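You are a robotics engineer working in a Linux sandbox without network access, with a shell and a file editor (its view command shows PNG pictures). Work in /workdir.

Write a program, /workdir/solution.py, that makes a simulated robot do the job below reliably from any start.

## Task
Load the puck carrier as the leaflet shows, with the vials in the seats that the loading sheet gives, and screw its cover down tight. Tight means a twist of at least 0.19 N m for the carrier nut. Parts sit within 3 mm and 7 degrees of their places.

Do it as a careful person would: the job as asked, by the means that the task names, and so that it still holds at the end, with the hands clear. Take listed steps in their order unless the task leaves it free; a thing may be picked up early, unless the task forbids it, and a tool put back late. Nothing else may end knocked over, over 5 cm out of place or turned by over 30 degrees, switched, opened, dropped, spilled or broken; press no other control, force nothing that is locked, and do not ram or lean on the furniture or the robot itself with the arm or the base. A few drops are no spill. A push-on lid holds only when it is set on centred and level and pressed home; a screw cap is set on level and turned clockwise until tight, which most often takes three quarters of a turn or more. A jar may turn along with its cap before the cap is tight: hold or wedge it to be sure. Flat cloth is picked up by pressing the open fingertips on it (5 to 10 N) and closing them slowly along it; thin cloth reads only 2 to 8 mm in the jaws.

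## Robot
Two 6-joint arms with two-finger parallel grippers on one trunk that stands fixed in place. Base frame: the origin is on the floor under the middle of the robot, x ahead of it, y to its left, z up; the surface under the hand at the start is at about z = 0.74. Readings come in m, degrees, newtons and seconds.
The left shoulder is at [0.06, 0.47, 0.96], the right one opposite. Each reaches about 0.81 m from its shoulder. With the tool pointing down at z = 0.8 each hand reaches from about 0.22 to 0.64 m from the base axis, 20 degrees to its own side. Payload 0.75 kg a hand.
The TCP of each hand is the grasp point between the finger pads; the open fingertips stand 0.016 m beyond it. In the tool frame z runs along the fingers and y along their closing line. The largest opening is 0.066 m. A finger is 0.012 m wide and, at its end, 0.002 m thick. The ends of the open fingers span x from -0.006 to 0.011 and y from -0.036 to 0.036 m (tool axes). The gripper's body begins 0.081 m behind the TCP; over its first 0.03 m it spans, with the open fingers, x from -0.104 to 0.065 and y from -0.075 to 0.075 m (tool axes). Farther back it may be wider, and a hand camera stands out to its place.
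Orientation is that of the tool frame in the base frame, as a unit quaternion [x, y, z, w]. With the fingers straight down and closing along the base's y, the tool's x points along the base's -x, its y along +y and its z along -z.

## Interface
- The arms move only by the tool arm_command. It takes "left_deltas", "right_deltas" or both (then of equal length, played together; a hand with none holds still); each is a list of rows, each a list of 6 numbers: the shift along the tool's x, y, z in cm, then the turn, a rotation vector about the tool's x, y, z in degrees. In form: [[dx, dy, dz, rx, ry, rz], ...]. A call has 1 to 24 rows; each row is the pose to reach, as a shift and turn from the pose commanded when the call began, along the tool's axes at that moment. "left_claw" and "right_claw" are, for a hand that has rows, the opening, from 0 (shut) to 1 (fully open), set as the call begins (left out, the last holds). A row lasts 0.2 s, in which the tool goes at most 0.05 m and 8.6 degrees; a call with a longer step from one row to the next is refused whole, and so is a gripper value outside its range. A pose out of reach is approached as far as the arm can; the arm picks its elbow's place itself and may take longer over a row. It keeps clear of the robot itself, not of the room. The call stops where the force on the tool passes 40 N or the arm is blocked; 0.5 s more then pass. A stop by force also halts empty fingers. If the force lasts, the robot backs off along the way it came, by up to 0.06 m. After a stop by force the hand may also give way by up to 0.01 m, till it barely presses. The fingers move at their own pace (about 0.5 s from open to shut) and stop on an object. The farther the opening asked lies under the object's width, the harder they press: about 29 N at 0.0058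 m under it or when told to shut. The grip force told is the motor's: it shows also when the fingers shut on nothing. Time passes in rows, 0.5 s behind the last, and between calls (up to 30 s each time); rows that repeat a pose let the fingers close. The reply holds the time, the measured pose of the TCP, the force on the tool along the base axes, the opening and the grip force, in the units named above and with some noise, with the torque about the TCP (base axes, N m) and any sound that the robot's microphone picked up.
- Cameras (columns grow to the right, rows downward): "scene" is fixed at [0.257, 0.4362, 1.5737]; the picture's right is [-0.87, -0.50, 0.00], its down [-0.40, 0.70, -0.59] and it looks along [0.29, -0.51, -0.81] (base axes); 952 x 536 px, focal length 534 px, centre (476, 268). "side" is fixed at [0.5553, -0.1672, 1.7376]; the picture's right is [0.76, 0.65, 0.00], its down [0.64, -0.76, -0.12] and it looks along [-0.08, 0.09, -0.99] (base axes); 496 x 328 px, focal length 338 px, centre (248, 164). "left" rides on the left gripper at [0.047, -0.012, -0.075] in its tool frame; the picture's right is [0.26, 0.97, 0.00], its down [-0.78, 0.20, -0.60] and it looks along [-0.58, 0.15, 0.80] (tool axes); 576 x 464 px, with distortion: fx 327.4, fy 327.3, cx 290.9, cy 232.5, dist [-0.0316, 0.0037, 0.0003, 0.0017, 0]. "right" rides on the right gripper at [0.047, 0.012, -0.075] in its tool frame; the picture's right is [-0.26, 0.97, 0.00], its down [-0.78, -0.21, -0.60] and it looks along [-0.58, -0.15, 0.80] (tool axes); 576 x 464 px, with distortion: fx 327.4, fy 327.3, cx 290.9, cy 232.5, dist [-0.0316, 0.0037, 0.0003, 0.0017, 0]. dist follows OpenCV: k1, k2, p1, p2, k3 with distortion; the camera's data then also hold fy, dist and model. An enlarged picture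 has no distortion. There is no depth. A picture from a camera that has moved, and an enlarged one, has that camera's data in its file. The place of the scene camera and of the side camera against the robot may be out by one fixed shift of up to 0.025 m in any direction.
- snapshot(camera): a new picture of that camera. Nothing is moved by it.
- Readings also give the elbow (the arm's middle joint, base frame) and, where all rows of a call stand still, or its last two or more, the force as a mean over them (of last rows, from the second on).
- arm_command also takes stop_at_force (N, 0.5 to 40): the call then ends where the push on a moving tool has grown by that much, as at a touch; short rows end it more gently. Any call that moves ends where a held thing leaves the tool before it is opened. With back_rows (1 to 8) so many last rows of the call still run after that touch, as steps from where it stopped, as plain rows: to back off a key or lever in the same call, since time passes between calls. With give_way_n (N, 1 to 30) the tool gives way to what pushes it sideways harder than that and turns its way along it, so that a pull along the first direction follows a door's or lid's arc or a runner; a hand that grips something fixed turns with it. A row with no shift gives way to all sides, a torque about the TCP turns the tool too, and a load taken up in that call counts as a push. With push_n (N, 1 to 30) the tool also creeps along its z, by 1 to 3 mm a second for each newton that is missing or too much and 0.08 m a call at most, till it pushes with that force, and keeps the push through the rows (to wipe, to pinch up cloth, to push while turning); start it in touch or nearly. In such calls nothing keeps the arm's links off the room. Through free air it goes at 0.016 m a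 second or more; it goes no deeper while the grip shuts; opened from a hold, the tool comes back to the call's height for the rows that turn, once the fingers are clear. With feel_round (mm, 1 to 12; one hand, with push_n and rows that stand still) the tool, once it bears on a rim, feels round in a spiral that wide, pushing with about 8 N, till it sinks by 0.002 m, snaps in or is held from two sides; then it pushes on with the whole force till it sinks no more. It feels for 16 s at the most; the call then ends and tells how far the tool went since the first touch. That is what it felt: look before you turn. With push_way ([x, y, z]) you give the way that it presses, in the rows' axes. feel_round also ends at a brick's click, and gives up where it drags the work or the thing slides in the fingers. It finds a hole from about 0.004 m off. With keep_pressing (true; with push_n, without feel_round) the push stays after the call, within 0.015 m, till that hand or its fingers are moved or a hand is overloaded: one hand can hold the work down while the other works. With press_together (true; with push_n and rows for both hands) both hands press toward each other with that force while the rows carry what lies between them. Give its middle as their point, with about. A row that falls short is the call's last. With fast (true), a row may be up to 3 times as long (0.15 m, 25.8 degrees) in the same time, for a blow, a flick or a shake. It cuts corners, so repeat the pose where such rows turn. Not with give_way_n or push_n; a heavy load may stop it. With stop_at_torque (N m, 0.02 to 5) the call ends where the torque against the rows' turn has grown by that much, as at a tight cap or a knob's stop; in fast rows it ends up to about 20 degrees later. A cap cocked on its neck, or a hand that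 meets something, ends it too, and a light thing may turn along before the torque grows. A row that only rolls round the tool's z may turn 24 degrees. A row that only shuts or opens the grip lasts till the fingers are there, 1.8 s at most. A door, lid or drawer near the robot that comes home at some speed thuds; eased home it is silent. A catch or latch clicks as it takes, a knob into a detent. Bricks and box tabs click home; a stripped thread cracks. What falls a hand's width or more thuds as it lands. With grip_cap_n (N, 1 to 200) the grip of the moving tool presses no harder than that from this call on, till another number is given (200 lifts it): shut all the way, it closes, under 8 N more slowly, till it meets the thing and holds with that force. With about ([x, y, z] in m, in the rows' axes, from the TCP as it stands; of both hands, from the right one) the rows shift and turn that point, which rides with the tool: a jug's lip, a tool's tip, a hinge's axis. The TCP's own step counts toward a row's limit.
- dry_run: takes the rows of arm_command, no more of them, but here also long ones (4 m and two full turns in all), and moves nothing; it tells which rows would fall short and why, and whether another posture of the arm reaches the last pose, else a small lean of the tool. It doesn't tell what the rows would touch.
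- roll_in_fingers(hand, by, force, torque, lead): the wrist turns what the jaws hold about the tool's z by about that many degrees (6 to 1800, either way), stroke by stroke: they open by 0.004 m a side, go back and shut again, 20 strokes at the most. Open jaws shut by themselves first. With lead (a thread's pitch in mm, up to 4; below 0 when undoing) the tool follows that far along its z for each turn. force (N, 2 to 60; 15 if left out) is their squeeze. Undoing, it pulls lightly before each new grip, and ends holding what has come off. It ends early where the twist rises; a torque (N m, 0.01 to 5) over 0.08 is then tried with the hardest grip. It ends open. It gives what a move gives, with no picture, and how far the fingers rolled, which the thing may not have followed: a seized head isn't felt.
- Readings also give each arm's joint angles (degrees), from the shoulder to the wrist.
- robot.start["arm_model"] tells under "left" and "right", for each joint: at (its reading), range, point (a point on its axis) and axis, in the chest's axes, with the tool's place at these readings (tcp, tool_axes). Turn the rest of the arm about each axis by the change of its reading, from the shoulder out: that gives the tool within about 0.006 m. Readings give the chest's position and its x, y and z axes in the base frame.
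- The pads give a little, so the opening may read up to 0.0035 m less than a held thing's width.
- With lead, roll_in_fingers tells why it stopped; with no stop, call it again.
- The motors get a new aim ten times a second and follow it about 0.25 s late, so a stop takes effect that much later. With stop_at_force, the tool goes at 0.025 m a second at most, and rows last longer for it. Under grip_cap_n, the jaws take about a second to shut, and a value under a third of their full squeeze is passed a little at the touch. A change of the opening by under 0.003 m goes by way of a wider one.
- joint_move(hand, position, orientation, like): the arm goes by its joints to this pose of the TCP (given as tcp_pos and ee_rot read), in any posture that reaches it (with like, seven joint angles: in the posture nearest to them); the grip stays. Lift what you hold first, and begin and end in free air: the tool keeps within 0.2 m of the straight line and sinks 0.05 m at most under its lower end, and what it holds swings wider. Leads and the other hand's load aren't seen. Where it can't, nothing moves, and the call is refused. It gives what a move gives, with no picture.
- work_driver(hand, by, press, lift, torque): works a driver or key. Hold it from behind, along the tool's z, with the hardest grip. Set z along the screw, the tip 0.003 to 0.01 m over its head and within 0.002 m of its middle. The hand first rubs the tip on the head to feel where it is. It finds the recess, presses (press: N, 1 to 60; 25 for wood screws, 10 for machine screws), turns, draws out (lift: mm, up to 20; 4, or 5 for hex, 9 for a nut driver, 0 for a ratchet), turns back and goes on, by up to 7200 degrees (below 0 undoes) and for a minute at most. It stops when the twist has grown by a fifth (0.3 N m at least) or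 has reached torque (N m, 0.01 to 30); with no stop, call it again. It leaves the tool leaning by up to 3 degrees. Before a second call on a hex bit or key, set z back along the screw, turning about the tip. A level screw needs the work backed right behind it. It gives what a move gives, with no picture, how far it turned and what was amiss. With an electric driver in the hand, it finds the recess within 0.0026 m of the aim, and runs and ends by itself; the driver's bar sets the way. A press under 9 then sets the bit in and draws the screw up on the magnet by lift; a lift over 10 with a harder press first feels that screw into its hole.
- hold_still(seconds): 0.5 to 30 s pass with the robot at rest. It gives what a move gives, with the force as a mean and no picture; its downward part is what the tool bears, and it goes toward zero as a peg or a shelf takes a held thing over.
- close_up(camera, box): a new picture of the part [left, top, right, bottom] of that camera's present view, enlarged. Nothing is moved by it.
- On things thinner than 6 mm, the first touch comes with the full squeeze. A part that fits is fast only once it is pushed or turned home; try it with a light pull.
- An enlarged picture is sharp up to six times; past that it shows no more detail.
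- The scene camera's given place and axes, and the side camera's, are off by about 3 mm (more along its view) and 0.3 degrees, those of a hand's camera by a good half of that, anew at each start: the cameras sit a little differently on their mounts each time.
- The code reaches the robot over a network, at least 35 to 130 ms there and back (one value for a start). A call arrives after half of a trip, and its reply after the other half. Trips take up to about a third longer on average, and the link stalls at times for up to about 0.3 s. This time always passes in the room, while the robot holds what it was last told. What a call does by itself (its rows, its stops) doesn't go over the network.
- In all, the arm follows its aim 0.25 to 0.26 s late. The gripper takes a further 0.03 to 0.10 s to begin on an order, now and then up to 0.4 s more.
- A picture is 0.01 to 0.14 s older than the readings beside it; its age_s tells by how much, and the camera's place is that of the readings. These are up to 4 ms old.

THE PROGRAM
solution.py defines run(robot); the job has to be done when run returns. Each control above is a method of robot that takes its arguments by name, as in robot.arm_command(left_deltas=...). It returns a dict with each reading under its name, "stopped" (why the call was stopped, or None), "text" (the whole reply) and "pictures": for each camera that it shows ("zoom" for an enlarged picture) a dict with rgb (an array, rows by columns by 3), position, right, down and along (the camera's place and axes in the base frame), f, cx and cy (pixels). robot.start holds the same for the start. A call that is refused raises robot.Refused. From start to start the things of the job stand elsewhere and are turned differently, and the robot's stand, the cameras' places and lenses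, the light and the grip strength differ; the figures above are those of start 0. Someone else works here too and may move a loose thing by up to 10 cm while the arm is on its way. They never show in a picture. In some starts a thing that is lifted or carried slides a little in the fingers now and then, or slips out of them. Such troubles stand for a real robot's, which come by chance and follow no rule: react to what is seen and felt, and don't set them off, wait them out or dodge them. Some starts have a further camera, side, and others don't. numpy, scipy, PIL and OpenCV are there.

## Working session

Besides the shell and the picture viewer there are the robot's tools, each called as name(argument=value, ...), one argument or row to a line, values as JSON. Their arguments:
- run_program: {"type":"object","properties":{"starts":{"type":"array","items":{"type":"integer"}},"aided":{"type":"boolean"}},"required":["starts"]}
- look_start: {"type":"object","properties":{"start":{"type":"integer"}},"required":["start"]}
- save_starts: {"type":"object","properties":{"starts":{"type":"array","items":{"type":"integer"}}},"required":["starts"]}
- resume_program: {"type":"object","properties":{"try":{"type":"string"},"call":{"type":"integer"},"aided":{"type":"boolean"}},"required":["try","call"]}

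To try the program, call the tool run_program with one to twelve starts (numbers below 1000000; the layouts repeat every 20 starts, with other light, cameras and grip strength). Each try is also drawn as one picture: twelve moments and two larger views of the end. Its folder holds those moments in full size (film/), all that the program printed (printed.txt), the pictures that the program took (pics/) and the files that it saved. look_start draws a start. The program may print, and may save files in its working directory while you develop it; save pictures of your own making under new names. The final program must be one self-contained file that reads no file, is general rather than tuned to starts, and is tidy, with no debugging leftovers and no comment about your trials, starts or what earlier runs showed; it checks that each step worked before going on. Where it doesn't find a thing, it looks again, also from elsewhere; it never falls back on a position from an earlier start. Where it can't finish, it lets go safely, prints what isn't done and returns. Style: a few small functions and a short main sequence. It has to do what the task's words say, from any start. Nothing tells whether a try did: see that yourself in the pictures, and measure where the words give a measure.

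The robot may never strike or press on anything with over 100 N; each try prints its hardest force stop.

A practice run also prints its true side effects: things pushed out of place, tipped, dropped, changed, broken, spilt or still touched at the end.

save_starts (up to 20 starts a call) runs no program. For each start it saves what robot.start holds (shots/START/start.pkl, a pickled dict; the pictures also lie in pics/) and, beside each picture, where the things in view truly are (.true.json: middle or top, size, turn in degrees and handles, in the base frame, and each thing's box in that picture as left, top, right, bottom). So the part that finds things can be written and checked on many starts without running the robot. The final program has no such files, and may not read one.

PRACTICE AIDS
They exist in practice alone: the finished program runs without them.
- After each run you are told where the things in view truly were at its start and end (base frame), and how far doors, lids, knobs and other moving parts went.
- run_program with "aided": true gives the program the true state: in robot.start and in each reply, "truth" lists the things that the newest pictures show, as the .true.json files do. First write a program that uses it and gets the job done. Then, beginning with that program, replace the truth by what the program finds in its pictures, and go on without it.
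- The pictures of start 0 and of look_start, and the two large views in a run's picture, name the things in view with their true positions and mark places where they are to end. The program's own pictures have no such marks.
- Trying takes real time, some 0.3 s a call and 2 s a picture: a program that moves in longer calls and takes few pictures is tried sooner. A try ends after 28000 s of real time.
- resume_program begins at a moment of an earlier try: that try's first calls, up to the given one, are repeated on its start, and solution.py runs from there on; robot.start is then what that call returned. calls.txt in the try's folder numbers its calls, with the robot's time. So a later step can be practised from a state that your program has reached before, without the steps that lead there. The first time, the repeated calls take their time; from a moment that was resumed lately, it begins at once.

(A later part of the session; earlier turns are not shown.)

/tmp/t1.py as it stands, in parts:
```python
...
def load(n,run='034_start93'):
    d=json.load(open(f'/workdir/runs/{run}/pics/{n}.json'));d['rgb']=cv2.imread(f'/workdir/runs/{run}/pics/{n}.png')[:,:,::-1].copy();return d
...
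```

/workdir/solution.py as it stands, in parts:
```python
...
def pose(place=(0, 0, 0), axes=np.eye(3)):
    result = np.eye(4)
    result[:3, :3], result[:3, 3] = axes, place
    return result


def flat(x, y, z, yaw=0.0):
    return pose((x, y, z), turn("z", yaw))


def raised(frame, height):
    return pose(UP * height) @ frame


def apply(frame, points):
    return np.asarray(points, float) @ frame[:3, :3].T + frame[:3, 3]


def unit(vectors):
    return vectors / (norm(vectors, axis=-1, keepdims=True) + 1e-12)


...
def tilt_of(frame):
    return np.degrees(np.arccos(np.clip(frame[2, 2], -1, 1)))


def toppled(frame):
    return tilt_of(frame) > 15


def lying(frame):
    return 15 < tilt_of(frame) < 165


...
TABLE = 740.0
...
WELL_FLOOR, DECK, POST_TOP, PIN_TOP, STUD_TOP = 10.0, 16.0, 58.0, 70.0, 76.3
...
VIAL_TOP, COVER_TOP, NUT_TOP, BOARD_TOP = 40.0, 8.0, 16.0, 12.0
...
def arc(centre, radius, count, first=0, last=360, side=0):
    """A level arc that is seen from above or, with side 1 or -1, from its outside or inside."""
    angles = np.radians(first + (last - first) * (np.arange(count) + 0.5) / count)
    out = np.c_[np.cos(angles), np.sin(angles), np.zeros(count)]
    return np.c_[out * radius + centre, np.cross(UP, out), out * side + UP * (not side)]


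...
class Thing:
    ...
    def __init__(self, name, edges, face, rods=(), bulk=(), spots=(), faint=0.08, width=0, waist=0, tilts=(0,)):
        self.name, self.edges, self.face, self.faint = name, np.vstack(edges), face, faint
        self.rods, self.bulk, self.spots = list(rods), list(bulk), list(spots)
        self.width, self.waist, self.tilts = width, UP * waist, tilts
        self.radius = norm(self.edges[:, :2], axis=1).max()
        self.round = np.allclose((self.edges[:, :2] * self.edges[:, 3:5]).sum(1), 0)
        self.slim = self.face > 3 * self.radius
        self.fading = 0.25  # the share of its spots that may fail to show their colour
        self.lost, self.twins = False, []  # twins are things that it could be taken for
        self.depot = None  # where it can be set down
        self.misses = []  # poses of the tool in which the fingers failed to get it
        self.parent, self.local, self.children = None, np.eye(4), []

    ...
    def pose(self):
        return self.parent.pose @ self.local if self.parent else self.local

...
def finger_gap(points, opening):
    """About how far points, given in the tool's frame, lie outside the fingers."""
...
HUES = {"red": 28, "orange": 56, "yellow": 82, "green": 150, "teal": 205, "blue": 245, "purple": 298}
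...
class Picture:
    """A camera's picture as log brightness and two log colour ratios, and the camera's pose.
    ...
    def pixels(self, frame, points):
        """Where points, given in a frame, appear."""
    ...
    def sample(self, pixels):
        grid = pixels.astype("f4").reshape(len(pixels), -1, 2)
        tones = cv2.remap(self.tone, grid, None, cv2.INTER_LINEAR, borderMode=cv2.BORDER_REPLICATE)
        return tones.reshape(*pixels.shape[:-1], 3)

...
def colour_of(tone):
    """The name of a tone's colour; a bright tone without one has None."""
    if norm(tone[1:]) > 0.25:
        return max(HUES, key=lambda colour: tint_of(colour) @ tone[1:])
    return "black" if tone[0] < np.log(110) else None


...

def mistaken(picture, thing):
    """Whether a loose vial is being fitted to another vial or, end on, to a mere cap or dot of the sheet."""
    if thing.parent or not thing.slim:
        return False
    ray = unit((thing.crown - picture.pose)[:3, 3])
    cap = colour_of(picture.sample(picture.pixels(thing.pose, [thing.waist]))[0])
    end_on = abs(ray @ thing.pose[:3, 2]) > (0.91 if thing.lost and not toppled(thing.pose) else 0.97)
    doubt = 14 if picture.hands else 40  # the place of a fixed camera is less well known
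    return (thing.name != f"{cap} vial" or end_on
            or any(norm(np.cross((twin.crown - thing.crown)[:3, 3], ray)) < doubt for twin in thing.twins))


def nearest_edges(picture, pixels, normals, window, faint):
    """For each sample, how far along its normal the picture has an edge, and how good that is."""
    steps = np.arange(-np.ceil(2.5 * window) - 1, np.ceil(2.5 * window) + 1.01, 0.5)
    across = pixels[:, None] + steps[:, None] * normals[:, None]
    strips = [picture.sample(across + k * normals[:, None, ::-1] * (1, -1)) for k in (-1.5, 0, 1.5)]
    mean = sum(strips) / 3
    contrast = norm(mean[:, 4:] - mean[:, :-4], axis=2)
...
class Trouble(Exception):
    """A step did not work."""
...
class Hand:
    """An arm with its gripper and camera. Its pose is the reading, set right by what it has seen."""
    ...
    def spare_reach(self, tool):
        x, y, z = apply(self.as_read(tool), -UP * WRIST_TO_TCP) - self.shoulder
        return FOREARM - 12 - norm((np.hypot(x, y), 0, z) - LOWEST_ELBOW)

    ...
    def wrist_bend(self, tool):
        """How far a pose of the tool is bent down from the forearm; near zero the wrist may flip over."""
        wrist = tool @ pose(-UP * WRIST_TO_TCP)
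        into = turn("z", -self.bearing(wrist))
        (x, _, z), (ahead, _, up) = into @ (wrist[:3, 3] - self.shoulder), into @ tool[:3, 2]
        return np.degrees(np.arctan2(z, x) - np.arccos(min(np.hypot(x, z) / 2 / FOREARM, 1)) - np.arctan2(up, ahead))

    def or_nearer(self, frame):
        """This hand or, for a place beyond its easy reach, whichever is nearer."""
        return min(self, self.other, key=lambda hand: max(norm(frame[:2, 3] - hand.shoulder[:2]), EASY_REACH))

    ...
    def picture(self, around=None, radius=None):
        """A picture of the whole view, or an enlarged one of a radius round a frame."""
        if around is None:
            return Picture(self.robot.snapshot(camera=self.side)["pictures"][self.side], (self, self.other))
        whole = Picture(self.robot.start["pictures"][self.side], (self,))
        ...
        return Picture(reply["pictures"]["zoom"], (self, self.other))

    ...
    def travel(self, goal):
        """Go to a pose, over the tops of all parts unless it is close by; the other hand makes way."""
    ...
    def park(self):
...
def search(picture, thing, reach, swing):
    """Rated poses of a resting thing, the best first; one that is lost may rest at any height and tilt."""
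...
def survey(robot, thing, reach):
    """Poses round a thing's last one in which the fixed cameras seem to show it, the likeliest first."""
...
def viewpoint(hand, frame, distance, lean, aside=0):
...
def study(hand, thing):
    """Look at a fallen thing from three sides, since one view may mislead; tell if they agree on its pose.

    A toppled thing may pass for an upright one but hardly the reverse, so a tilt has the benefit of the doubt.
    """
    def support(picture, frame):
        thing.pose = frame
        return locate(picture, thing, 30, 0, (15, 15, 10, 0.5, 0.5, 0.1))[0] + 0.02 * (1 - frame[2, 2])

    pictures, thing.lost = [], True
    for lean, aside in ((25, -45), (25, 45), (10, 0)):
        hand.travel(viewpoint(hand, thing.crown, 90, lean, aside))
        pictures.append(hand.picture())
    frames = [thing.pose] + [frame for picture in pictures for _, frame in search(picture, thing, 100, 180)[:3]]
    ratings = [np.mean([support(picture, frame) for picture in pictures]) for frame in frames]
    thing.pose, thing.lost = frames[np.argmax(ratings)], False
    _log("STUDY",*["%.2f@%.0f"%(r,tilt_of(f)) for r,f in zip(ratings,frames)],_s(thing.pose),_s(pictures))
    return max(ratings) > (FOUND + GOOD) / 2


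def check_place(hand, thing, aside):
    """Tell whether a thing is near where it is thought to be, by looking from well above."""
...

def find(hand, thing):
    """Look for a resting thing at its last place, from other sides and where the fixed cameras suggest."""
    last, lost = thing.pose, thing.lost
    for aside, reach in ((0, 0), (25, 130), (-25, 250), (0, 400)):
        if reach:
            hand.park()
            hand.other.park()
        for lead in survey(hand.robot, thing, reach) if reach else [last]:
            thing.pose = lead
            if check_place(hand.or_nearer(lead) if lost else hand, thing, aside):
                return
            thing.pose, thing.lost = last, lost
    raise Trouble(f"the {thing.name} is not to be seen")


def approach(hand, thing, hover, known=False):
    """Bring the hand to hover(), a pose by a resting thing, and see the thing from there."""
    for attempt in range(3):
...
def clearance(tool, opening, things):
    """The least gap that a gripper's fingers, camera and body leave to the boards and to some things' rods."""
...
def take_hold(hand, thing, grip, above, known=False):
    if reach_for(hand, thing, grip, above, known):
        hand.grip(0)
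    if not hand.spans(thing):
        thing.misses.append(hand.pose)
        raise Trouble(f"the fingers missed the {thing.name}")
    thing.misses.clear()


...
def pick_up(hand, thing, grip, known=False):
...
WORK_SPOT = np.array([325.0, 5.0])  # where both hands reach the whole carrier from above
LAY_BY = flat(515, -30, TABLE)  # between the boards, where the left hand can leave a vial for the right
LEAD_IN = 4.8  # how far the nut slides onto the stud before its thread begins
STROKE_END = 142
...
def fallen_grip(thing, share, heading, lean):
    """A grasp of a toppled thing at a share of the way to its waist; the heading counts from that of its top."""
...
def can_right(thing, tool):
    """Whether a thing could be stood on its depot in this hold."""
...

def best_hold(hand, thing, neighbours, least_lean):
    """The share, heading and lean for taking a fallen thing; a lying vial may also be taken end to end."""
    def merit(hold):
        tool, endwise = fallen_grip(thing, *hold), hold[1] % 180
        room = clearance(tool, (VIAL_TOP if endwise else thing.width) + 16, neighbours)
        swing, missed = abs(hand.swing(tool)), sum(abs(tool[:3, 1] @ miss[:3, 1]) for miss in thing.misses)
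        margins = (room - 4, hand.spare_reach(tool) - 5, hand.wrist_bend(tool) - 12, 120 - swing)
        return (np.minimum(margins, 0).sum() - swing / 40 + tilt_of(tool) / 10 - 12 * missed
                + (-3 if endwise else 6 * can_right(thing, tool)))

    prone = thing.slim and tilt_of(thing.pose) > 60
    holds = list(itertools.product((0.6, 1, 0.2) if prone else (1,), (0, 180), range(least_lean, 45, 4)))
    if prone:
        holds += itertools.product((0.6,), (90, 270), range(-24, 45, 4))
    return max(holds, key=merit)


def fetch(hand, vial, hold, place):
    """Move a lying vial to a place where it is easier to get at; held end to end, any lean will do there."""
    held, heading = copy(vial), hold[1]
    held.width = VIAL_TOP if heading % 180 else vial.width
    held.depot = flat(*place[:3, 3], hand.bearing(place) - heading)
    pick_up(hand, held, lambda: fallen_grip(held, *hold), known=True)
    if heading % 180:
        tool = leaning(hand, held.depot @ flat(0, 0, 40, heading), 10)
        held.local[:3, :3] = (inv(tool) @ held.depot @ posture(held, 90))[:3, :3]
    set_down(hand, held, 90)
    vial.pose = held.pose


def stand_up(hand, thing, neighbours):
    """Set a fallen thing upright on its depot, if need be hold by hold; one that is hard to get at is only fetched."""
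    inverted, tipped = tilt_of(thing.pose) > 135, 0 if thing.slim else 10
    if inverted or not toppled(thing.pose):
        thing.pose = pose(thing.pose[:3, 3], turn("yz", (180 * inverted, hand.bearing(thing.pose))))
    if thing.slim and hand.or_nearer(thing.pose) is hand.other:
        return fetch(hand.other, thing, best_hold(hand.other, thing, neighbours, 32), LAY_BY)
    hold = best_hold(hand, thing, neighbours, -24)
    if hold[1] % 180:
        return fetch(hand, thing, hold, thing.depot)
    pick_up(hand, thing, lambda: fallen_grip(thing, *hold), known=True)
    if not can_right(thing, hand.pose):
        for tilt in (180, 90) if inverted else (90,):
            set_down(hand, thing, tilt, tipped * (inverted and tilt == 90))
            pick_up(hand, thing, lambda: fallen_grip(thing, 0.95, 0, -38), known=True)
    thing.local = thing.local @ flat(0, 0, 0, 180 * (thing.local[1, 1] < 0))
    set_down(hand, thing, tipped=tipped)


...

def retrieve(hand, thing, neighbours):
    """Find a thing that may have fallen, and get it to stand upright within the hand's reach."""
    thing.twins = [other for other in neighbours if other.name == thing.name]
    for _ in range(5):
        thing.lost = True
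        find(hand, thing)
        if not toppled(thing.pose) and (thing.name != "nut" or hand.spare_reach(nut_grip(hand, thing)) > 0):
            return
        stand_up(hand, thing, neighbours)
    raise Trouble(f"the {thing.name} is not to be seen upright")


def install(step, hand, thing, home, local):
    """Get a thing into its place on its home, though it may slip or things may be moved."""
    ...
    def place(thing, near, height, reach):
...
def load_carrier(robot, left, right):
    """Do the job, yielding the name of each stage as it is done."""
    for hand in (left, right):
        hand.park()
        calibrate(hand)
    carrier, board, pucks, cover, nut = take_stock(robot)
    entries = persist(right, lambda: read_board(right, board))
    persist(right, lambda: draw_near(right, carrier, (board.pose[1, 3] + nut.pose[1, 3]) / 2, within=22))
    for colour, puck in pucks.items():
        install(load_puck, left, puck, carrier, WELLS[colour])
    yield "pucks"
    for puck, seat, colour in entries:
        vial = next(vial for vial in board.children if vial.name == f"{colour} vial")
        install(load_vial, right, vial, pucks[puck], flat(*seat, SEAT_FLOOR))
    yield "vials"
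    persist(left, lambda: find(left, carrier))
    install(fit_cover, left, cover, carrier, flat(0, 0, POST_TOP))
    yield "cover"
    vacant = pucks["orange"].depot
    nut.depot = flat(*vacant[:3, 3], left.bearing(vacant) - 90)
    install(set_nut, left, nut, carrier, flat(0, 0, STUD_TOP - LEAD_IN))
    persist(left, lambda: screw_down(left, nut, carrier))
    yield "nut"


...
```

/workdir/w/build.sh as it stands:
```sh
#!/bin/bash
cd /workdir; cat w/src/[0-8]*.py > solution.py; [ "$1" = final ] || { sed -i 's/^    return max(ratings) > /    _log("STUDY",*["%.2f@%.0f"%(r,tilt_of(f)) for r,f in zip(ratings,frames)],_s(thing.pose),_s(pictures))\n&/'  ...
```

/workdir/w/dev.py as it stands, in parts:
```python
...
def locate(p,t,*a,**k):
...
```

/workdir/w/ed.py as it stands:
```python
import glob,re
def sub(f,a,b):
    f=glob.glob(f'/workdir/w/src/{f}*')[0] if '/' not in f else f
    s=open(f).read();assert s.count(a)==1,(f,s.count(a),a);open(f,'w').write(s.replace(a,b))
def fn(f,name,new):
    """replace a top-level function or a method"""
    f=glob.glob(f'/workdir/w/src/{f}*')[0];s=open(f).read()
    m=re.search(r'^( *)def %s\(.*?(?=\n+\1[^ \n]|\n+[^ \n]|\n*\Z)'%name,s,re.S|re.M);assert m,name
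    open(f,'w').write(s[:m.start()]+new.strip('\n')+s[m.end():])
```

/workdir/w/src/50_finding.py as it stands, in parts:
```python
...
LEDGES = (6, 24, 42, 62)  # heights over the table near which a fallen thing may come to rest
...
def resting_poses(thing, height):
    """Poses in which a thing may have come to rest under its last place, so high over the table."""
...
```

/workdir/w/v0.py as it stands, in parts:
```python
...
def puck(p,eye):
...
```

```bash
cd /workdir && awk '$1>428.7 && $1<471 || $1>545 && $1<558.3' runs/037_start96/log.txt | grep -E 'steer|locate|settle' | sed 's/   */ /g' | cut -c1-130 | tail -32; echo == 87; awk '$1>1446 && $1<1470.3' runs/037_start87/log.txt | grep -E 'steer|locate|settle' | sed 's/   */ /g' | cut -c1-130 | tail -18; awk '$1>1304 && $1<1368.4' runs/037_start87/log.txt | grep -E 'move|->|study' | sed 's/   */ /g' | cut -c1-170; echo == 89;  awk '$1>1431 && $1<1439.8 || $1>1482.5 && $1<1526.7' runs/037_start89/log.txt | grep -E 'steer|locate|settle|move' | sed 's/   */ /g' | cut -c1-150 | tail -22
python3 w/mo.py /tmp/m1.png 4 400 runs/037_start96/raw/0{78,80}.png runs/037_start87/raw/{219,222}.png runs/037_start88/raw/{221,223,231}.png runs/037_start89/raw/240.png
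```

```text
 428.8 locate c236 P79 yellow vial (30, 0) r=0.45 [441.4 -134.9 727.3 -100.8 36.4] d [-7.9 -1.6 -21.9 0.0 0.0 -0.0] 0.3s
 428.8 locate c237 P80 yellow vial (30, 0) r=0.23 [445.3 -138.8 727.9 -100.8 36.3] d [-5.7 3.1 -19.6 -0.0 -0.0 0.0] 0.3s
 428.8 locate c238 P78 yellow vial (30, 0) r=0.19 [441.2 -166.3 717.8 -108.1 0.2] d [-13.8 2.8 -18.2 -0.0 0.2 0.0] 0.1s
 428.8 locate c239 P79 yellow vial (30, 0) r=0.23 [438.6 -155.8 719.7 -108.1 0.0] d [-23.0 -3.0 -16.4 0.0 0.0 -0.0] 0.2s
 428.8 locate c240 P80 yellow vial (30, 0) r=0.18 [426.5 -170.2 734.4 -108.1 0.0] d [-5.5 -10.0 -1.6 -0.0 -0.0 -0.0] 0.2s
 428.8 locate c241 P78 yellow vial (30, 0) r=0.32 [443.9 -166.8 727.9 161.4 25.8] d [4.2 -0.2 2.0 0.1 0.0 0.0] 0.3s
 428.8 locate c242 P79 yellow vial (30, 0) r=0.25 [453.7 -160.2 720.5 161.4 25.8] d [0.9 -10.6 -6.8 -0.1 0.0 -0.0] 0.3s
 428.8 locate c243 P80 yellow vial (30, 0) r=0.51 [448.1 -168.7 728.0 161.4 25.7] d [-0.0 0.1 0.1 0.0 -0.0 0.0] 0.2s
 428.8 locate c244 P78 yellow vial (30, 0) r=0.31 [443.1 -132.0 753.9 -105.3 83.9] d [-11.4 -5.8 8.2 -0.1 -0.2 -0.0] 0.2s
 428.8 locate c245 P79 yellow vial (30, 0) r=0.32 [450.1 -98.4 730.2 -105.3 84.1] d [8.8 -7.0 -28.3 0.1 -0.0 -0.0] 0.2s
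 428.8 locate c246 P80 yellow vial (30, 0) r=0.51 [449.9 -126.9 742.6 -105.3 84.1] d [-0.8 -0.4 0.5 -0.0 -0.0 0.0] 0.2s
 428.8 locate c247 P78 yellow vial (30, 0) r=0.00 [410.6 -227.9 749.7 -108.1 0.0] d [-0.0 0.0 0.0 -0.0 -0.0 -0.0] 0.1s
 428.8 locate c248 P79 yellow vial (30, 0) r=0.34 [426.6 -243.9 736.9 -108.1 0.1] d [10.3 20.1 -12.8 0.1 0.1 0.0] 0.1s
 428.8 locate c249 P80 yellow vial (30, 0) r=0.26 [410.5 -227.9 749.8 -108.1 0.1] d [0.0 -0.1 0.1 -0.1 -0.0 -0.0] 0.1s
 462.3 locate c250 P81 yellow vial (20, 6) r=0.62 [449.8 -123.2 741.9 -102.3 75.4] d [-11.6 -3.5 -2.7 0.7 -0.4 1.5] 0.1s
 463.4 locate c251 P82 yellow vial (20, 6) r=0.64 [447.9 -129.3 742.6 -109.5 69.4] d [1.0 0.2 6.4 0.6 -6.0 -1.8] 0.1s
 464.4 locate c252 P83 yellow vial (20, 6) r=0.64 [448.4 -128.3 741.6 -103.5 69.7] d [0.5 0.2 -1.5 -0.3 0.3 2.1] 0.1s
 466.4 settle right [1.5 0.0 10.0] [437.8 -157.4 785.9] 3.20
 467.5 steer [0.8 -0.7 -6.8] left [-0.3 -0.1 1.2] F [-2.2 -0.9 0.8] w 28.0 pl 29 73 41
 467.5 settle right [1.5 0.0 10.0] [437.8 -157.4 759.9] 4.20
 469.1 steer [-0.3 -0.1 -24.8] left [-0.9 -0.5 -2.3] F [-1.8 -2.5 6.5] w 27.9 pl 29 73 41
 469.1 settle right [1.5 0.0 10.0] [437.8 -157.4 752.9] 1.10
 470.1 steer [-0.9 -0.5 -9.3] left [-2.0 -0.4 -9.0] F [-11.4 -12.2 22.5] w 26.6 pl 29 73 41
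 548.8 locate c299 P91 yellow vial (20, 6) r=0.60 [445.6 -133.8 743.8 -108.7 64.7] d [-9.1 -5.2 9.6 3.3 -11.0 -0.0] 0.1s
 549.9 locate c300 P92 yellow vial (20, 6) r=0.63 [446.2 -133.9 742.3 -108.5 66.7] d [1.3 0.6 -0.7 -0.4 2.0 0.0] 0.1s
 552.1 settle right [1.5 0.0 10.0] [439.6 -150.8 781.2] 3.20
 553.1 steer [-0.7 1.0 -8.0] left [-0.5 -0.8 -0.3] F [1.3 0.6 0.9] w 56.0 pl 23 73 42
 553.1 settle right [1.5 0.0 10.0] [439.6 -150.8 755.2] 4.20
 554.8 steer [-0.5 -0.8 -26.3] left [0.8 -0.0 -4.2] F [-1.6 -1.2 11.0] w 56.6 pl 23 73 42
 555.6 steer [0.8 -0.0 -4.2] left [0.5 -0.3 -3.9] F [-7.2 -5.3 12.5] w 56.8 pl 23 73 42
 556.4 settle right [1.5 0.0 10.0] [439.6 -150.8 748.2] 1.10
 557.4 steer [0.7 -0.3 -10.9] left [0.2 -1.0 -10.7] F [-12.8 -9.0 24.8] w 58.1 pl 23 73 42
== 87
1446.4 steer [0.0 0.0 40.0] left [-0.7 1.8 3.4] F [1.2 -0.8 -1.8] w 24.1 pl 31 74 43
1452.0 steer [-9.6 2.3 -4.0] left [-1.0 0.0 3.3] F [3.6 -2.0 -1.1] w 24.1 pl 31 76 43
1452.8 steer [-1.0 0.0 -4.0] left [-0.5 1.3 -0.1] F [2.0 -0.6 0.3] w 24.1 pl 31 76 43
1453.6 steer [-0.5 1.3 -4.0] left [1.7 -0.1 0.9] F [1.8 -0.9 -0.7] w 24.1 pl 31 76 43
1454.4 steer [1.7 -0.1 -4.0] left [-0.1 0.6 -0.8] F [-3.6 2.5 0.1] w 24.1 pl 31 76 42
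1455.2 steer [-0.1 0.6 -4.0] left [-1.5 -0.1 0.6] F [0.4 0.6 -0.1] w 24.1 pl 31 76 44
1456.0 steer [-1.5 -0.1 -4.0] left [0.0 -1.5 1.7] F [0.0 -0.3 0.0] w 24.1 pl 31 76 44
1456.8 steer [0.0 -1.5 -4.0] left [-1.8 0.1 -3.1] F [-3.8 4.2 5.5] w 24.1 pl 31 76 44
1460.9 steer [0.0 0.0 45.0] left [0.3 -0.7 3.5] F [0.8 0.3 -2.9] w 39.9 pl 31 76 44
1463.9 locate c1008 P239 nut (20, 6) r=0.61 [469.8 147.6 765.5 51.8 179.9] d [0.3 2.7 1.2 -0.1 0.0 -0.0] 0.0s
1464.8 locate c1009 P240 nut (20, 6) r=0.68 [469.3 148.1 767.2 51.8 179.8] d [0.1 -0.7 -1.7 -0.2 -0.1 -0.0] 0.0s
1466.8 settle left [1.5 0.0 10.0] [469.4 148.1 793.7] 3.18
1467.6 steer [0.5 -0.8 -5.2] left [0.1 0.3 -1.3] F [-2.0 2.8 1.7] w 40.9 pl 31 76 43
1467.6 settle left [1.5 0.0 10.0] [469.4 148.1 767.7] 4.18
1469.2 steer [0.1 0.3 -27.3] left [-2.6 2.8 -17.0] F [-6.9 8.6 20.6] w 40.9 pl 31 76 43
1304.8 -> False
1304.8 -> False
1304.8 move left [376.4 33.2 885.0 126.9 170.3] [279.2 259.3 935.0 136.1 165.0] [279.2 259.3 935.0 136.1 165.0]
1338.5 -> ([368.7 37.9 739.8 -107.5 0.0],[477.1 -209.8 745.8 108.5 45.0])
1338.5 move left [276.3 255.4 927.6 136.5 165.1] [360.7 81.0 885.0 100.5 175.0] [360.7 81.0 868.6 100.5 175.0]
1346.9 study left nut
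1346.9 move left [364.0 91.6 885.0 101.2 175.8] [378.9 15.8 885.0 75.1 155.0] [378.9 15.8 795.7 75.1 155.0]
1362.8 move left [377.9 5.3 885.0 74.1 152.5] [295.6 -32.4 885.0 165.1 155.0] [295.6 -32.4 795.7 165.1 155.0]
1368.3 !! Trouble('a move broke off: stopped in row 23 (left hand): the force on the tool passed its limit at 47 N (the readings are from after the stop); the commanded p
== 89
1434.0 steer [0.0 0.0 40.0] left [-0.2 0.2 2.4] F [0.5 0.5 -2.3] w 24.0 pl 27 73 40
1434.0 move left [489.3 163.8 885.0 54.6 141.9] [496.3 185.6 885.0 55.1 138.0] [496.3 185.6 796.7 55.1 138.0]
1439.7 !! Trouble('a move broke off: stopped in row 1 (left hand): the held thing left the tool; the commanded pose is now the measured one')
1514.6 locate c933 P241 nut (20, 6) r=0.58 [539.4 217.9 769.4 152.0 180.0] d [2.7 2.7 -1.9 0.0 -0.0 0.0] 0.3s
1515.9 move left [540.7 217.2 810.4 152.0 180.0]
1516.7 settle left [1.5 0.0 10.0] [539.4 217.9 793.4] 3.18
1517.7 steer [1.0 1.6 -6.7] left [1.9 -1.6 1.8] F [-0.3 0.1 0.5] w 40.9 pl 27 73 40
1517.7 settle left [1.5 0.0 10.0] [539.4 217.9 767.4] 4.18
1519.3 steer [1.9 -1.6 -24.2] left [-1.5 0.0 -1.4] F [-2.9 2.0 0.6] w 40.9 pl 28 73 40
1519.3 settle left [1.5 0.0 10.0] [539.4 217.9 760.4] 1.10
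1520.3 steer [-1.5 0.0 -8.4] left [-1.1 0.2 -1.1] F [0.4 -0.1 1.1] w 40.9 pl 28 73 40
1521.0 steer [-1.1 0.2 -1.1] left [0.3 -0.4 0.8] F [1.2 -0.2 0.5] w 40.9 pl 28 73 40
```

View /tmp/m1.png

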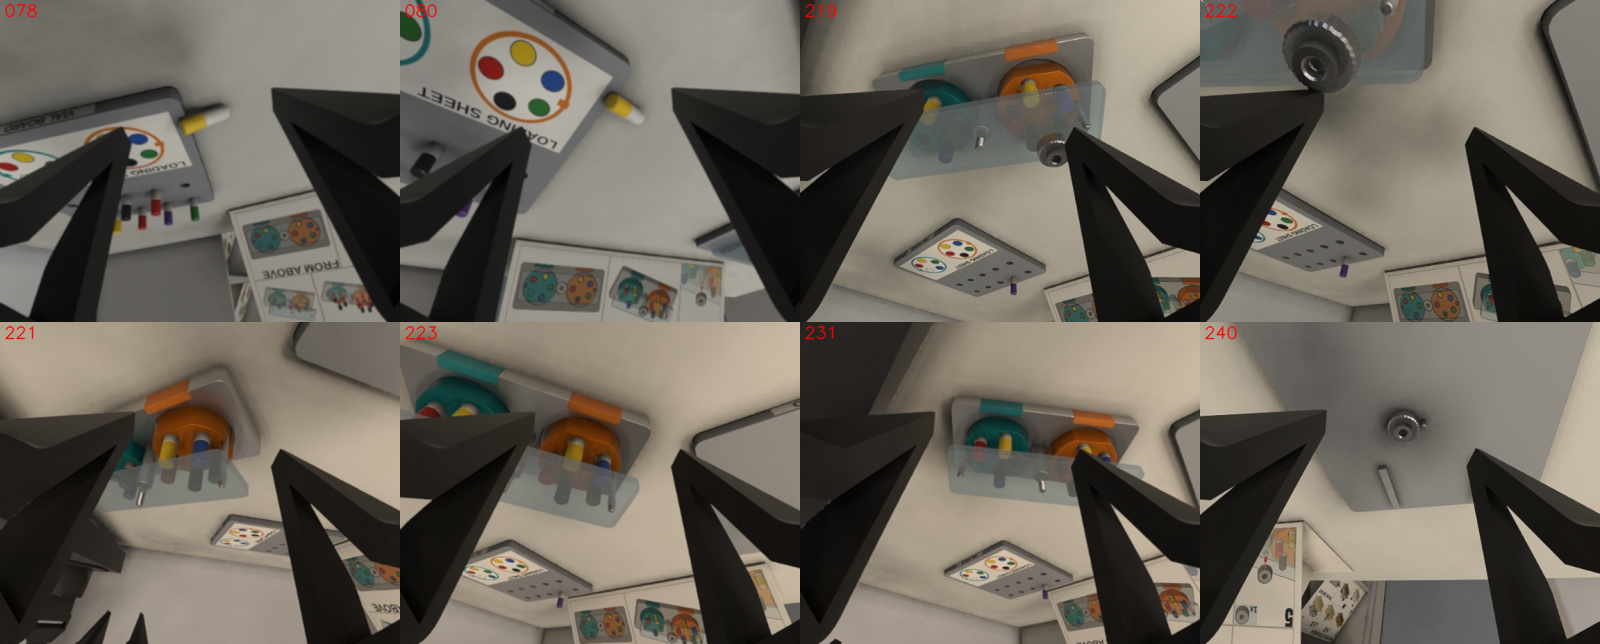

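```bash
cd /workdir/w && cp -r src src_037 && cat > /tmp/e3.py <<'E'
import sys;sys.path.insert(0,'/workdir/w')
from ed import *
sub('20','''        self.misses = []  # poses of the tool in which the fingers failed to get it
''','''        self.tried = []  # holds that have been tried since it was last gripped
''')
sub('60','''        thing.misses.append(hand.pose)
''','')
sub('60','thing.misses.clear()','thing.tried.clear()')
fn('30','mistaken','''
def mistaken(picture, thing):
    """Whether a loose vial or nut is being fitted to another part or to a mere cap or dot of the sheet."""
    if thing.parent or not (thing.slim or thing.round and thing.lost):
        return False
    ray = unit((thing.crown - picture.pose)[:3, 3])
    doubt = 8 if picture.hands else 34  # the place of a fixed camera is less well known
    for twin in thing.twins:
        apart = (thing.crown - twin.crown)[:3, 3]
        if norm(np.cross(apart, ray)) < twin.radius + doubt and (thing.slim or apart[2] < 28):
            return True
    if not thing.slim:
        tones = picture.sample(picture.pixels(thing.pose, arc(thing.waist, 6, 8)[:, :3]))
        return sum(colour_of(tone) in HUES for tone in tones) > 2
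    cap = colour_of(picture.sample(picture.pixels(thing.pose, [thing.waist]))[0])
    end_on = abs(ray @ thing.pose[:3, 2]) > (0.91 if thing.lost and not toppled(thing.pose) else 0.97)
    return thing.name != f"{cap} vial" or end_on
''')
sub('50','''        hand.travel(viewpoint(hand, thing.crown, 90, lean, aside))
''','''        view = viewpoint(hand, thing.crown, 90, lean, aside)
        hand.travel(raised(view, max(TABLE + STUD_TOP + 24 - view[2, 3], 0)))
''')
fn('50','find','''
def find(hand, thing):
    """Look for a resting thing at its last place, from other sides and where the fixed cameras suggest."""
    last, lost = thing.pose, thing.lost
    leads = [last, thing.depot] if lost and thing.depot is not None else [last]
    for aside, reach in ((0, 0), (25, 130), (-25, 250), (0, 400)):
        if reach:
            hand.park()
            hand.other.park()
            leads = survey(hand.robot, thing, reach)
        for lead in leads:
            thing.pose = lead
            if check_place(hand.or_nearer(lead) if lost else hand, thing, aside):
                return
            thing.pose, thing.lost = last, lost
    raise Trouble(f"the {thing.name} is not to be seen")
''')
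fn('70','best_hold','''
def best_hold(hand, thing, neighbours, least_lean):
    """Choose the share, heading and lean for taking a fallen thing, if possible unlike those tried in vain."""
    def merit(hold):
        tool, endwise = fallen_grip(thing, *hold), hold[1] in ENDWISE
        opening, swing = (VIAL_TOP if endwise else thing.width) + 16, abs(hand.swing(tool))
        room = min(clearance(tool, opening, near), finger_gap(apply(inv(tool), rims), opening).min(initial=9))
        margins = (room - 4, hand.spare_reach(tool) - 5, hand.wrist_bend(tool) - 12, 120 - swing)
        likeness = sum(np.sum(abs(np.subtract(hold, other)) < (0.1, 1, 20)) for other in thing.tried)
        return (np.minimum(margins, 0).sum() - swing / 40 + tilt_of(tool) / 10 - 5 * likeness
                + (-3 if endwise else 6 * can_right(thing, tool)))

    near = [other for other in neighbours if norm((other.pose - thing.pose)[:2, 3]) < other.radius + 170]
    rims = np.reshape([point for other in near for point in apply(other.pose, other.edges[:, :3])], (-1, 3))
    prone = thing.slim and 60 < tilt_of(thing.pose) < 120
    headings = (0, 180) if lying(thing.pose) else range(-80, 81, 40)
    holds = list(itertools.product((0.6, 1, 0.2) if prone else (1,), headings, range(least_lean, 45, 4)))
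    if prone:
        holds += itertools.product((0.6,), ENDWISE, range(-24, 45, 4))
    thing.tried.append(max(holds, key=merit))
    return thing.tried[-1]
''')
sub('70','VIAL_TOP if heading % 180 else vial.width','VIAL_TOP if heading in ENDWISE else vial.width')
sub('70','    if heading % 180:\n','    if heading in ENDWISE:\n')
sub('70','''    hold = best_hold(hand, thing, neighbours, -24)
    if hold[1] % 180:
        return fetch(hand, thing, hold, thing.depot)
    pick_up(hand, thing, lambda: fallen_grip(thing, *hold), known=True)
''','''    hold, on_end = best_hold(hand, thing, neighbours, -24), not lying(thing.pose)
    if hold[1] in ENDWISE:
        return fetch(hand, thing, hold, thing.depot)
    pick_up(hand, thing, lambda: fallen_grip(thing, *hold), known=True)
    if on_end:
        thing.local = thing.local @ flat(0, 0, 0, -hold[1] if inverted else hold[1])
''')
sub('70','''0 if thing.slim else 10
    if inverted or''','''10 * (toppled(thing.pose) and not thing.slim)
    if inverted or''')
sub('70','''LEAD_IN = 4.8''','''ENDWISE = (90, 270)  # the headings at which the fingers take a lying vial end to end
LEAD_IN = 4.8''')
fn('80','retrieve','''
def retrieve(hand, thing, neighbours):
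    """Find a thing that may have fallen and get it to stand upright; the nut must stand free, on its depot."""
    is_nut = thing.name == "nut"
    thing.twins = [other for other in neighbours if other.name.endswith("puck" if is_nut else thing.name)]
    for _ in range(5):
        thing.lost = True
        find(hand, thing)
        if not toppled(thing.pose) and not (is_nut and norm((thing.pose - thing.depot)[:2, 3]) > 30):
            return
        stand_up(hand, thing, neighbours)
    raise Trouble(f"the {thing.name} is not to be seen upright")
''')
sub('80','''    vacant = pucks["orange"].depot
''','''    vacant = max((puck.depot for puck in pucks.values()), key=lambda place: norm(place[:2, 3] - WORK_SPOT))
''')
E
python3 /tmp/e3.py && cd /workdir && w/build.sh final && python3 w/names.py solution.py; awk 'length>120' solution.py
cat > /tmp/t5.py <<'E'
import sys,re,pickle,cv2,time
sys.path.insert(0,'/workdir')
import solution as S
from solution import *
cv2.setNumThreads(1)
np.set_printoptions(precision=0,suppress=True,linewidth=200)
def un(o,run,memo):
    if isinstance(o,dict) and '@' in o:
        if id(o) in memo: return memo[id(o)]
        if o['@']=='Thing':
            w=o['name'].split();t=memo[id(o)]=getattr(S,'make_'+w[-1])(*w[:1]*(w[-1] in('puck','vial')))
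            for k in('parent','local','children','depot'): t.__dict__[k]=un(o[k],run,memo)
            return t
        if o['@']=='Hand':
            t=memo[id(o)]=Hand.__new__(Hand)
        else:
            t=memo[id(o)]=Picture(dict(rgb=cv2.imread(f'{run}/raw/%03d.png'%o['id'])[:,:,::-1].copy(),f=1,cx=0,cy=0,right=[1,0,0],down=[0,1,0],along=[0,0,1],position=[0,0,0]))
        for k,v in o.items(): t.__dict__[k]=un(v,run,memo)
        return t
    if isinstance(o,(list,tuple)): return type(o)(un(x,run,memo) for x in o)
    return o
def call(run,c): return un(pickle.load(open(f'{run}/raw/c%04d.pkl'%int(c),'rb'))[1],run,{})
if __name__=='__main__':
  for s in sys.argv[1:]:
    s,ids=s.split(':');run=f'/workdir/runs/037_start{s}';log=open(run+'/log.txt').read()
    carrier=call(run,re.search(r'set_nut.* c(\d+)',log)[1])[2]
    for pid in ids.split(','):
        many=pid.endswith('s');pid=int(pid.strip('s'))
        A=[call(run,re.search(r'locate c(\d+) P%d nut'%(pid+k),log)[1]) for k in range(3 if many else 1)]
        nut=A[0][1];nut.lost=True;nut.twins=[c for c in carrier.children if 'puck' in c.name]
        if many:
            ps=iter([a[0] for a in A]);h=A[0][0].hands[0];h.travel=lambda g:0;h.picture=lambda:next(ps)
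            r=np.argmax
            def am(x): print('   ',*['%.2f'%v for v in x],end=' ');return r(x)
            np.argmax=am;ok=study(h,nut);np.argmax=r
            print(s,pid,'study',ok,nut.pose[:3,3],'%.0f'%tilt_of(nut.pose),flush=True)
        else:
            print(s,pid,*['%.2f@%.0f %s'%(r,tilt_of(F),F[:3,3]) for r,F in search(A[0][0],nut,120,180)[:2]],flush=True)
E
cd /tmp; (timeout 200 python3 t5.py 88:221s,229s,248s,266s > a.txt 2>&1 &) ; timeout 200 python3 t5.py 87:219,235s 86:236s 85:251 92:228 89:227,237; sleep 20; cat a.txt; grep -h STUDY /workdir/runs/0[23]*/log.txt | head -0; for d in /workdir/runs/02[89]* /workdir/runs/030*; do grep -A400 'study left nut' $d/log.txt 2>/dev/null| grep STUDY | sed 's/  */ /g' | cut -c1-140; done | head -20; sed -n '/DROP nut/,$p' /workdir/runs/037_start88/log.txt | grep -E -- '-> \(\[' | sed 's/  */ /g'
```

```text
undefined set()
unused {'_', 'run', '__init__'}
87 219 0.50@40 [391.   3. 761.] 0.49@0 [423.  -4. 721.]
    0.27 0.25 0.48 0.18 0.38 0.48 0.54 0.28 0.24 0.26 87 235 study True [367.  32. 820.] 180
    0.44 0.35 0.44 0.34 0.36 0.32 0.43 0.40 0.44 0.35 86 236 study True [476. 158. 750.] 0
85 251 0.51@0 [477. 152. 751.] 0.50@40 [488. 143. 743.]
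92 228 0.51@0 [393.  94. 742.] 0.51@66 [407.  83. 747.]
89 227 0.58@0 [503.  41. 726.] 0.55@45 [497.  41. 740.]
89 237 0.53@180 [540. 214. 767.] 0.51@0 [541. 214. 746.]
    0.09 0.21 0.20 0.17 0.17 0.24 0.24 0.28 0.20 0.27 88 221 study False [372.  90. 741.] 93
 151.8 STUDY 0.52@179 0.52@171 0.37@48 0.46@0 0.52@178 0.39@49 0.45@0 0.52@178 0.41@35 0.45@0 [490.3 143.5 764.4 -102.3 171.1] (P19,P20,P21)
 233.4 STUDY 0.52@178 0.53@171 0.38@44 0.46@0 0.39@49 0.52@179 0.46@0 0.52@178 0.46@0 0.40@49 [489.1 149.3 763.7 53.0 170.6] (P25,P26,P27)
 379.5 STUDY 0.49@0 0.49@0 0.38@48 0.33@161 0.49@0 0.40@45 0.31@92 0.49@0 0.40@46 0.36@72 [469.6 173.8 752.6 -127.1 0.0] (P36,P37,P38)
 491.0 STUDY 0.52@178 0.53@171 0.39@45 0.48@0 0.52@179 0.39@47 0.48@0 0.52@178 0.46@0 0.39@45 [501.1 149.0 763.6 -101.5 170.9] (P45,P46,P47)
 630.1 STUDY 0.41@38 0.50@0 0.41@47 0.31@95 0.50@0 0.40@44 0.33@96 0.51@0 0.41@37 0.38@72 [470.1 168.6 748.5 143.2 0.1] (P56,P57,P58)
 742.2 STUDY 0.52@178 0.52@171 0.38@46 0.46@0 0.53@177 0.38@48 0.46@0 0.52@178 0.46@0 0.40@39 [477.8 238.5 763.2 -101.6 177.4] (P64,P65,P66)
 887.1 STUDY 0.38@44 0.50@0 0.34@47 0.30@94 0.50@0 0.40@45 0.32@93 0.50@0 0.40@46 0.37@72 [475.9 175.6 752.1 143.0 0.0] (P74,P75,P76)
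 148.8 STUDY 0.43@0 0.35@162 0.33@48 0.31@45 0.36@44 0.42@0 0.27@92 0.43@0 0.37@41 0.35@168 [517.1 213.2 757.4 -99.9 0.0] (P18,P19,P20)
 263.1 STUDY 0.38@162 0.47@170 0.35@45 0.42@0 0.34@49 0.47@176 0.42@0 0.46@178 0.37@35 0.42@0 [527.3 177.9 761.5 -101.7 169.6] (P26,P27,P28)
 443.1 STUDY 0.35@43 0.33@45 0.33@162 0.32@46 0.36@46 0.41@0 0.29@93 0.42@0 0.34@45 0.34@74 [483.8 172.9 750.5 141.5 0.1] (P47,P48,P49)
 575.3 STUDY 0.32@48 0.46@95 0.35@49 0.31@0 0.37@92 0.38@48 0.29@178 0.34@48 0.24@49 0.31@0 [530.5 220.0 762.5 -117.3 94.8] (P55,P56,P57)
 698.9 STUDY 0.41@0 0.32@47 0.32@161 0.29@45 0.37@44 0.42@0 0.29@93 0.42@0 0.34@43 0.34@166 [495.9 171.0 748.0 -125.6 0.1] (P62,P63,P64)
 149.3 STUDY 0.37@160 0.50@171 0.36@46 0.44@0 0.39@47 0.49@179 0.44@0 0.49@179 0.39@32 0.44@0 [500.3 148.3 760.9 -102.6 170.6] (P19,P20,P21)
 218.3 STUDY 0.48@179 0.48@177 0.46@0 0.40@47 0.38@46 0.48@176 0.46@0 0.46@171 0.41@34 0.46@0 [499.5 154.8 769.0 -36.3 179.4] (P26,P27,P28)
 361.4 STUDY 0.46@0 0.31@47 0.31@91 0.46@0 0.46@0 0.37@44 0.30@92 0.46@0 0.38@37 0.35@71 [469.6 147.1 751.9 -128.3 0.0] (P36,P37,P38)
 469.7 STUDY 0.46@178 0.46@177 0.46@0 0.35@48 0.39@47 0.47@0 0.46@178 0.47@178 0.43@36 0.46@0 [496.7 169.0 767.8 -101.2 178.0] (P44,P45,P46)
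 539.4 STUDY 0.46@178 0.47@171 0.36@47 0.43@0 0.39@47 0.46@179 0.42@0 0.44@171 0.40@35 0.43@0 [499.3 162.7 760.4 145.7 170.8] (P51,P52,P53)
 682.6 STUDY 0.45@0 0.33@45 0.33@45 0.45@0 0.45@0 0.39@45 0.30@92 0.45@0 0.39@36 0.36@70 [475.1 150.9 751.5 -128.3 0.0] (P62,P63,P64)
 754.2 STUDY 0.38@44 0.33@45 0.35@47 0.45@0 0.39@45 0.45@0 0.30@92 0.45@0 0.40@37 0.35@72 [476.5 151.8 751.5 142.5 0.1] (P68,P69,P70)
 883.6 STUDY 0.34@40 0.41@97 0.28@45 0.24@177 0.45@92 0.29@46 0.26@0 0.26@52 0.25@94 0.32@39 [495.0 201.1 767.6 -99.7 92.2] (P76,P77,P78)
1375.1 -> ([364.2 132.1 808.8 -84.7 0.1],[348.0 59.4 758.2 -79.9 90.0],[268.1 1.3 759.5 95.3 180.0])
1537.4 -> ([322.0 34.6 773.4 85.8 45.0],[330.5 114.2 808.6 85.8 45.0],[413.4 138.0 781.5 114.9 0.0])
1729.8 -> ([337.4 71.4 775.0 -55.5 90.0],[285.8 -48.8 824.6 -56.2 90.0],[282.8 25.1 827.2 -70.6 180.0])
2120.9 -> ([374.0 -36.4 768.7 97.5 45.0],[347.4 79.8 789.5 130.0 90.0],[411.9 33.6 780.8 -52.6 90.0])
```

```bash
cd /tmp; sleep 20; cat a.txt; grep 'P219 nut' /workdir/runs/037_start87/log.txt | cut -c1-120; cat > t6.py <<'E'
from t5 import *
run='/workdir/runs/037_start87';log=open(run+'/log.txt').read()
p,nut=call(run,re.search(r'locate c(\d+) P219 nut',log)[1])[:2];nut.lost=True;last=nut.pose
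for h in LEDGES:
    nut.pose=last
    for g in resting_poses(nut,h):
        nut.pose=g;t=5 if lying(g) else .25
        r,F=locate(p,nut,120,180,(15,15,10,t,t,.1));print(h,'%.2f@%.0f'%(r,tilt_of(F)),F[:3,3],end=' | ')
    print()
E
python3 t6.py
```

```text
    0.09 0.21 0.20 0.17 0.17 0.24 0.24 0.28 0.20 0.27 88 221 study False [372.  90. 741.] 93
1210.3      locate c792 P219 nut (120, 180) r=0.49 [423.4 -3.7 721.1 -107.5 0.0] d [-29.6 100.1 -24.9 -0.0 -0.0 -0.0] 0.
1210.3      locate c793 P219 nut (120, 180) r=0.48 [398.4 1.2 755.0 113.1 42.8] d [-13.9 74.9 -8.0 97.6 -2.2 -100.8] 3.7
1210.3      locate c794 P219 nut (120, 180) r=0.38 [394.9 6.7 773.9 150.7 87.1] d [-15.7 69.8 -15.0 103.0 -2.1 -2.6] 3.4
1210.3      locate c795 P219 nut (120, 180) r=0.30 [396.7 12.3 777.8 72.5 180.0] d [36.9 69.9 -15.8 0.0 -0.0 0.0] 0.5s
6 0.48@0 [423.  -3. 722.] | 6 0.48@43 [398.   1. 755.] | 6 0.38@87 [395.   7. 774.] | 6 0.30@180 [397.  12. 778.] | 
24 0.41@0 [386.  12. 764.] | 24 0.51@40 [391.   3. 761.] | 24 0.39@87 [393.   8. 776.] | 24 0.31@180 [396.  13. 779.] | 
42 0.50@0 [362.  26. 793.] | 42 0.47@40 [388.  15. 773.] | 42 0.41@85 [386.  10. 793.] | 42 0.41@180 [387.  12. 784.] | 
62 0.50@0 [359.  28. 797.] | 62 0.52@41 [362.  29. 805.] | 62 0.33@99 [374.  19. 788.] | 62 0.25@180 [369.  28. 810.] | 
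```

```bash
cd /workdir; cat w/x_nut.py; sleep 30; cat /tmp/a.txt; sed -n '/^def fallen_grip/,/^def fit_cover/p' solution.py
```

```text
def load_carrier(robot,left,right):
    for hand in (left, right):
        hand.park();calibrate(hand)
    carrier, board, pucks, cover, nut = take_stock(robot)
    for p,at in zip(pucks.values(),((300,-40),(250,40))):
        def step():
            pick_up(left,p,lambda:p.pose@min([grasp(p.waist,h,8) for h in(0,180)],key=lambda g:abs(left.swing(p.pose@g)+20)))
            left.travel(raised(flat(*at,TABLE,yaw_of(p.depot)),60)@inv(p.local))
            d=p.depot;p.depot=flat(*at,TABLE,yaw_of(d));set_down(left,p);p.depot=d
        persist(left,step,lambda:left.children or retrieve(left,p,[]))
    nut.depot = flat(*pucks["orange"].depot[:3, 3], left.bearing(pucks["orange"].depot) - 90)
    for i,lean in enumerate((60,20,40)):
        first=[1]
        def step():
            pick_up(left,nut,lambda:nut_grip(left,nut))
            if not first: _log('!! RECOVERED');return set_down(left,nut)
            first.pop();at=(pucks['orange'].depot+pucks['teal'].depot)[:3,3]/2+[25,0,40]
            left.travel(grasp(at+[0,0,20],-100,lean));_log('!! DROP');left.grip(40);raise Trouble('test')
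        persist(left,step,lambda:left.children or retrieve(left,nut,[]))
    yield 'pucks'
    0.09 0.21 0.20 0.17 0.17 0.24 0.24 0.28 0.20 0.27 88 221 study False [372.  90. 741.] 93
def fallen_grip(thing, share, heading, lean):
    """A grasp of a toppled thing at a share of the way to its waist; the heading counts from that of its top."""
    capward = yaw_of(thing.pose @ flat(0, 0, 0, 90)) - 90
    x, y, z = apply(thing.pose, thing.waist * share)
    ground = apply(thing.pose, thing.edges[:, :3])[:, 2].min()
    return grasp((x, y, max(z - 2, ground + 7) + abs(lean) / 15), capward + heading, lean)


def can_right(thing, tool):
    """Whether a thing could be stood on its depot in this hold."""
    return clearance(thing.depot @ inv(thing.pose) @ tool, 0, []) > 8


def best_hold(hand, thing, neighbours, least_lean):
    """Choose the share, heading and lean for taking a fallen thing, if possible unlike those tried in vain."""
    def merit(hold):
        tool, endwise = fallen_grip(thing, *hold), hold[1] in ENDWISE
        opening, swing = (VIAL_TOP if endwise else thing.width) + 16, abs(hand.swing(tool))
        room = min(clearance(tool, opening, near), finger_gap(apply(inv(tool), rims), opening).min(initial=9))
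        margins = (room - 4, hand.spare_reach(tool) - 5, hand.wrist_bend(tool) - 12, 120 - swing)
        likeness = sum(np.sum(abs(np.subtract(hold, other)) < (0.1, 1, 20)) for other in thing.tried)
        return (np.minimum(margins, 0).sum() - swing / 40 + tilt_of(tool) / 10 - 5 * likeness
                + (-3 if endwise else 6 * can_right(thing, tool)))

    near = [other for other in neighbours if norm((other.pose - thing.pose)[:2, 3]) < other.radius + 170]
    rims = np.reshape([point for other in near for point in apply(other.pose, other.edges[:, :3])], (-1, 3))
    prone = thing.slim and 60 < tilt_of(thing.pose) < 120
    headings = (0, 180) if lying(thing.pose) else range(-80, 81, 40)
    holds = list(itertools.product((0.6, 1, 0.2) if prone else (1,), headings, range(least_lean, 45, 4)))
    if prone:
        holds += itertools.product((0.6,), ENDWISE, range(-24, 45, 4))
    thing.tried.append(max(holds, key=merit))
    return thing.tried[-1]


def fetch(hand, vial, hold, place):
    """Move a lying vial to a place where it is easier to get at; held end to end, any lean will do there."""
    held, heading = copy(vial), hold[1]
    held.width = VIAL_TOP if heading in ENDWISE else vial.width
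    held.depot = flat(*place[:3, 3], hand.bearing(place) - heading)
    pick_up(hand, held, lambda: fallen_grip(held, *hold), known=True)
    if heading in ENDWISE:
        tool = leaning(hand, held.depot @ flat(0, 0, 40, heading), 10)
        held.local[:3, :3] = (inv(tool) @ held.depot @ posture(held, 90))[:3, :3]
    set_down(hand, held, 90)
    vial.pose = held.pose


def stand_up(hand, thing, neighbours):
    """Set a fallen thing upright on its depot, if need be hold by hold; one that is hard to get at is only fetched."""
    inverted, tipped = tilt_of(thing.pose) > 135, 10 * (toppled(thing.pose) and not thing.slim)
    if inverted or not toppled(thing.pose):
        thing.pose = pose(thing.pose[:3, 3], turn("yz", (180 * inverted, hand.bearing(thing.pose))))
    if thing.slim and hand.or_nearer(thing.pose) is hand.other:
        return fetch(hand.other, thing, best_hold(hand.other, thing, neighbours, 32), LAY_BY)
    hold, on_end = best_hold(hand, thing, neighbours, -24), not lying(thing.pose)
    if hold[1] in ENDWISE:
        return fetch(hand, thing, hold, thing.depot)
    pick_up(hand, thing, lambda: fallen_grip(thing, *hold), known=True)
    if on_end:
        thing.local = thing.local @ flat(0, 0, 0, -hold[1] if inverted else hold[1])
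    if not can_right(thing, hand.pose):
        for tilt in (180, 90) if inverted else (90,):
            set_down(hand, thing, tilt, tipped * (inverted and tilt == 90))
            pick_up(hand, thing, lambda: fallen_grip(thing, 0.95, 0, -38), known=True)
    thing.local = thing.local @ flat(0, 0, 0, 180 * (thing.local[1, 1] < 0))
    set_down(hand, thing, tipped=tipped)


def fit_cover(hand, cover, carrier, local):
```

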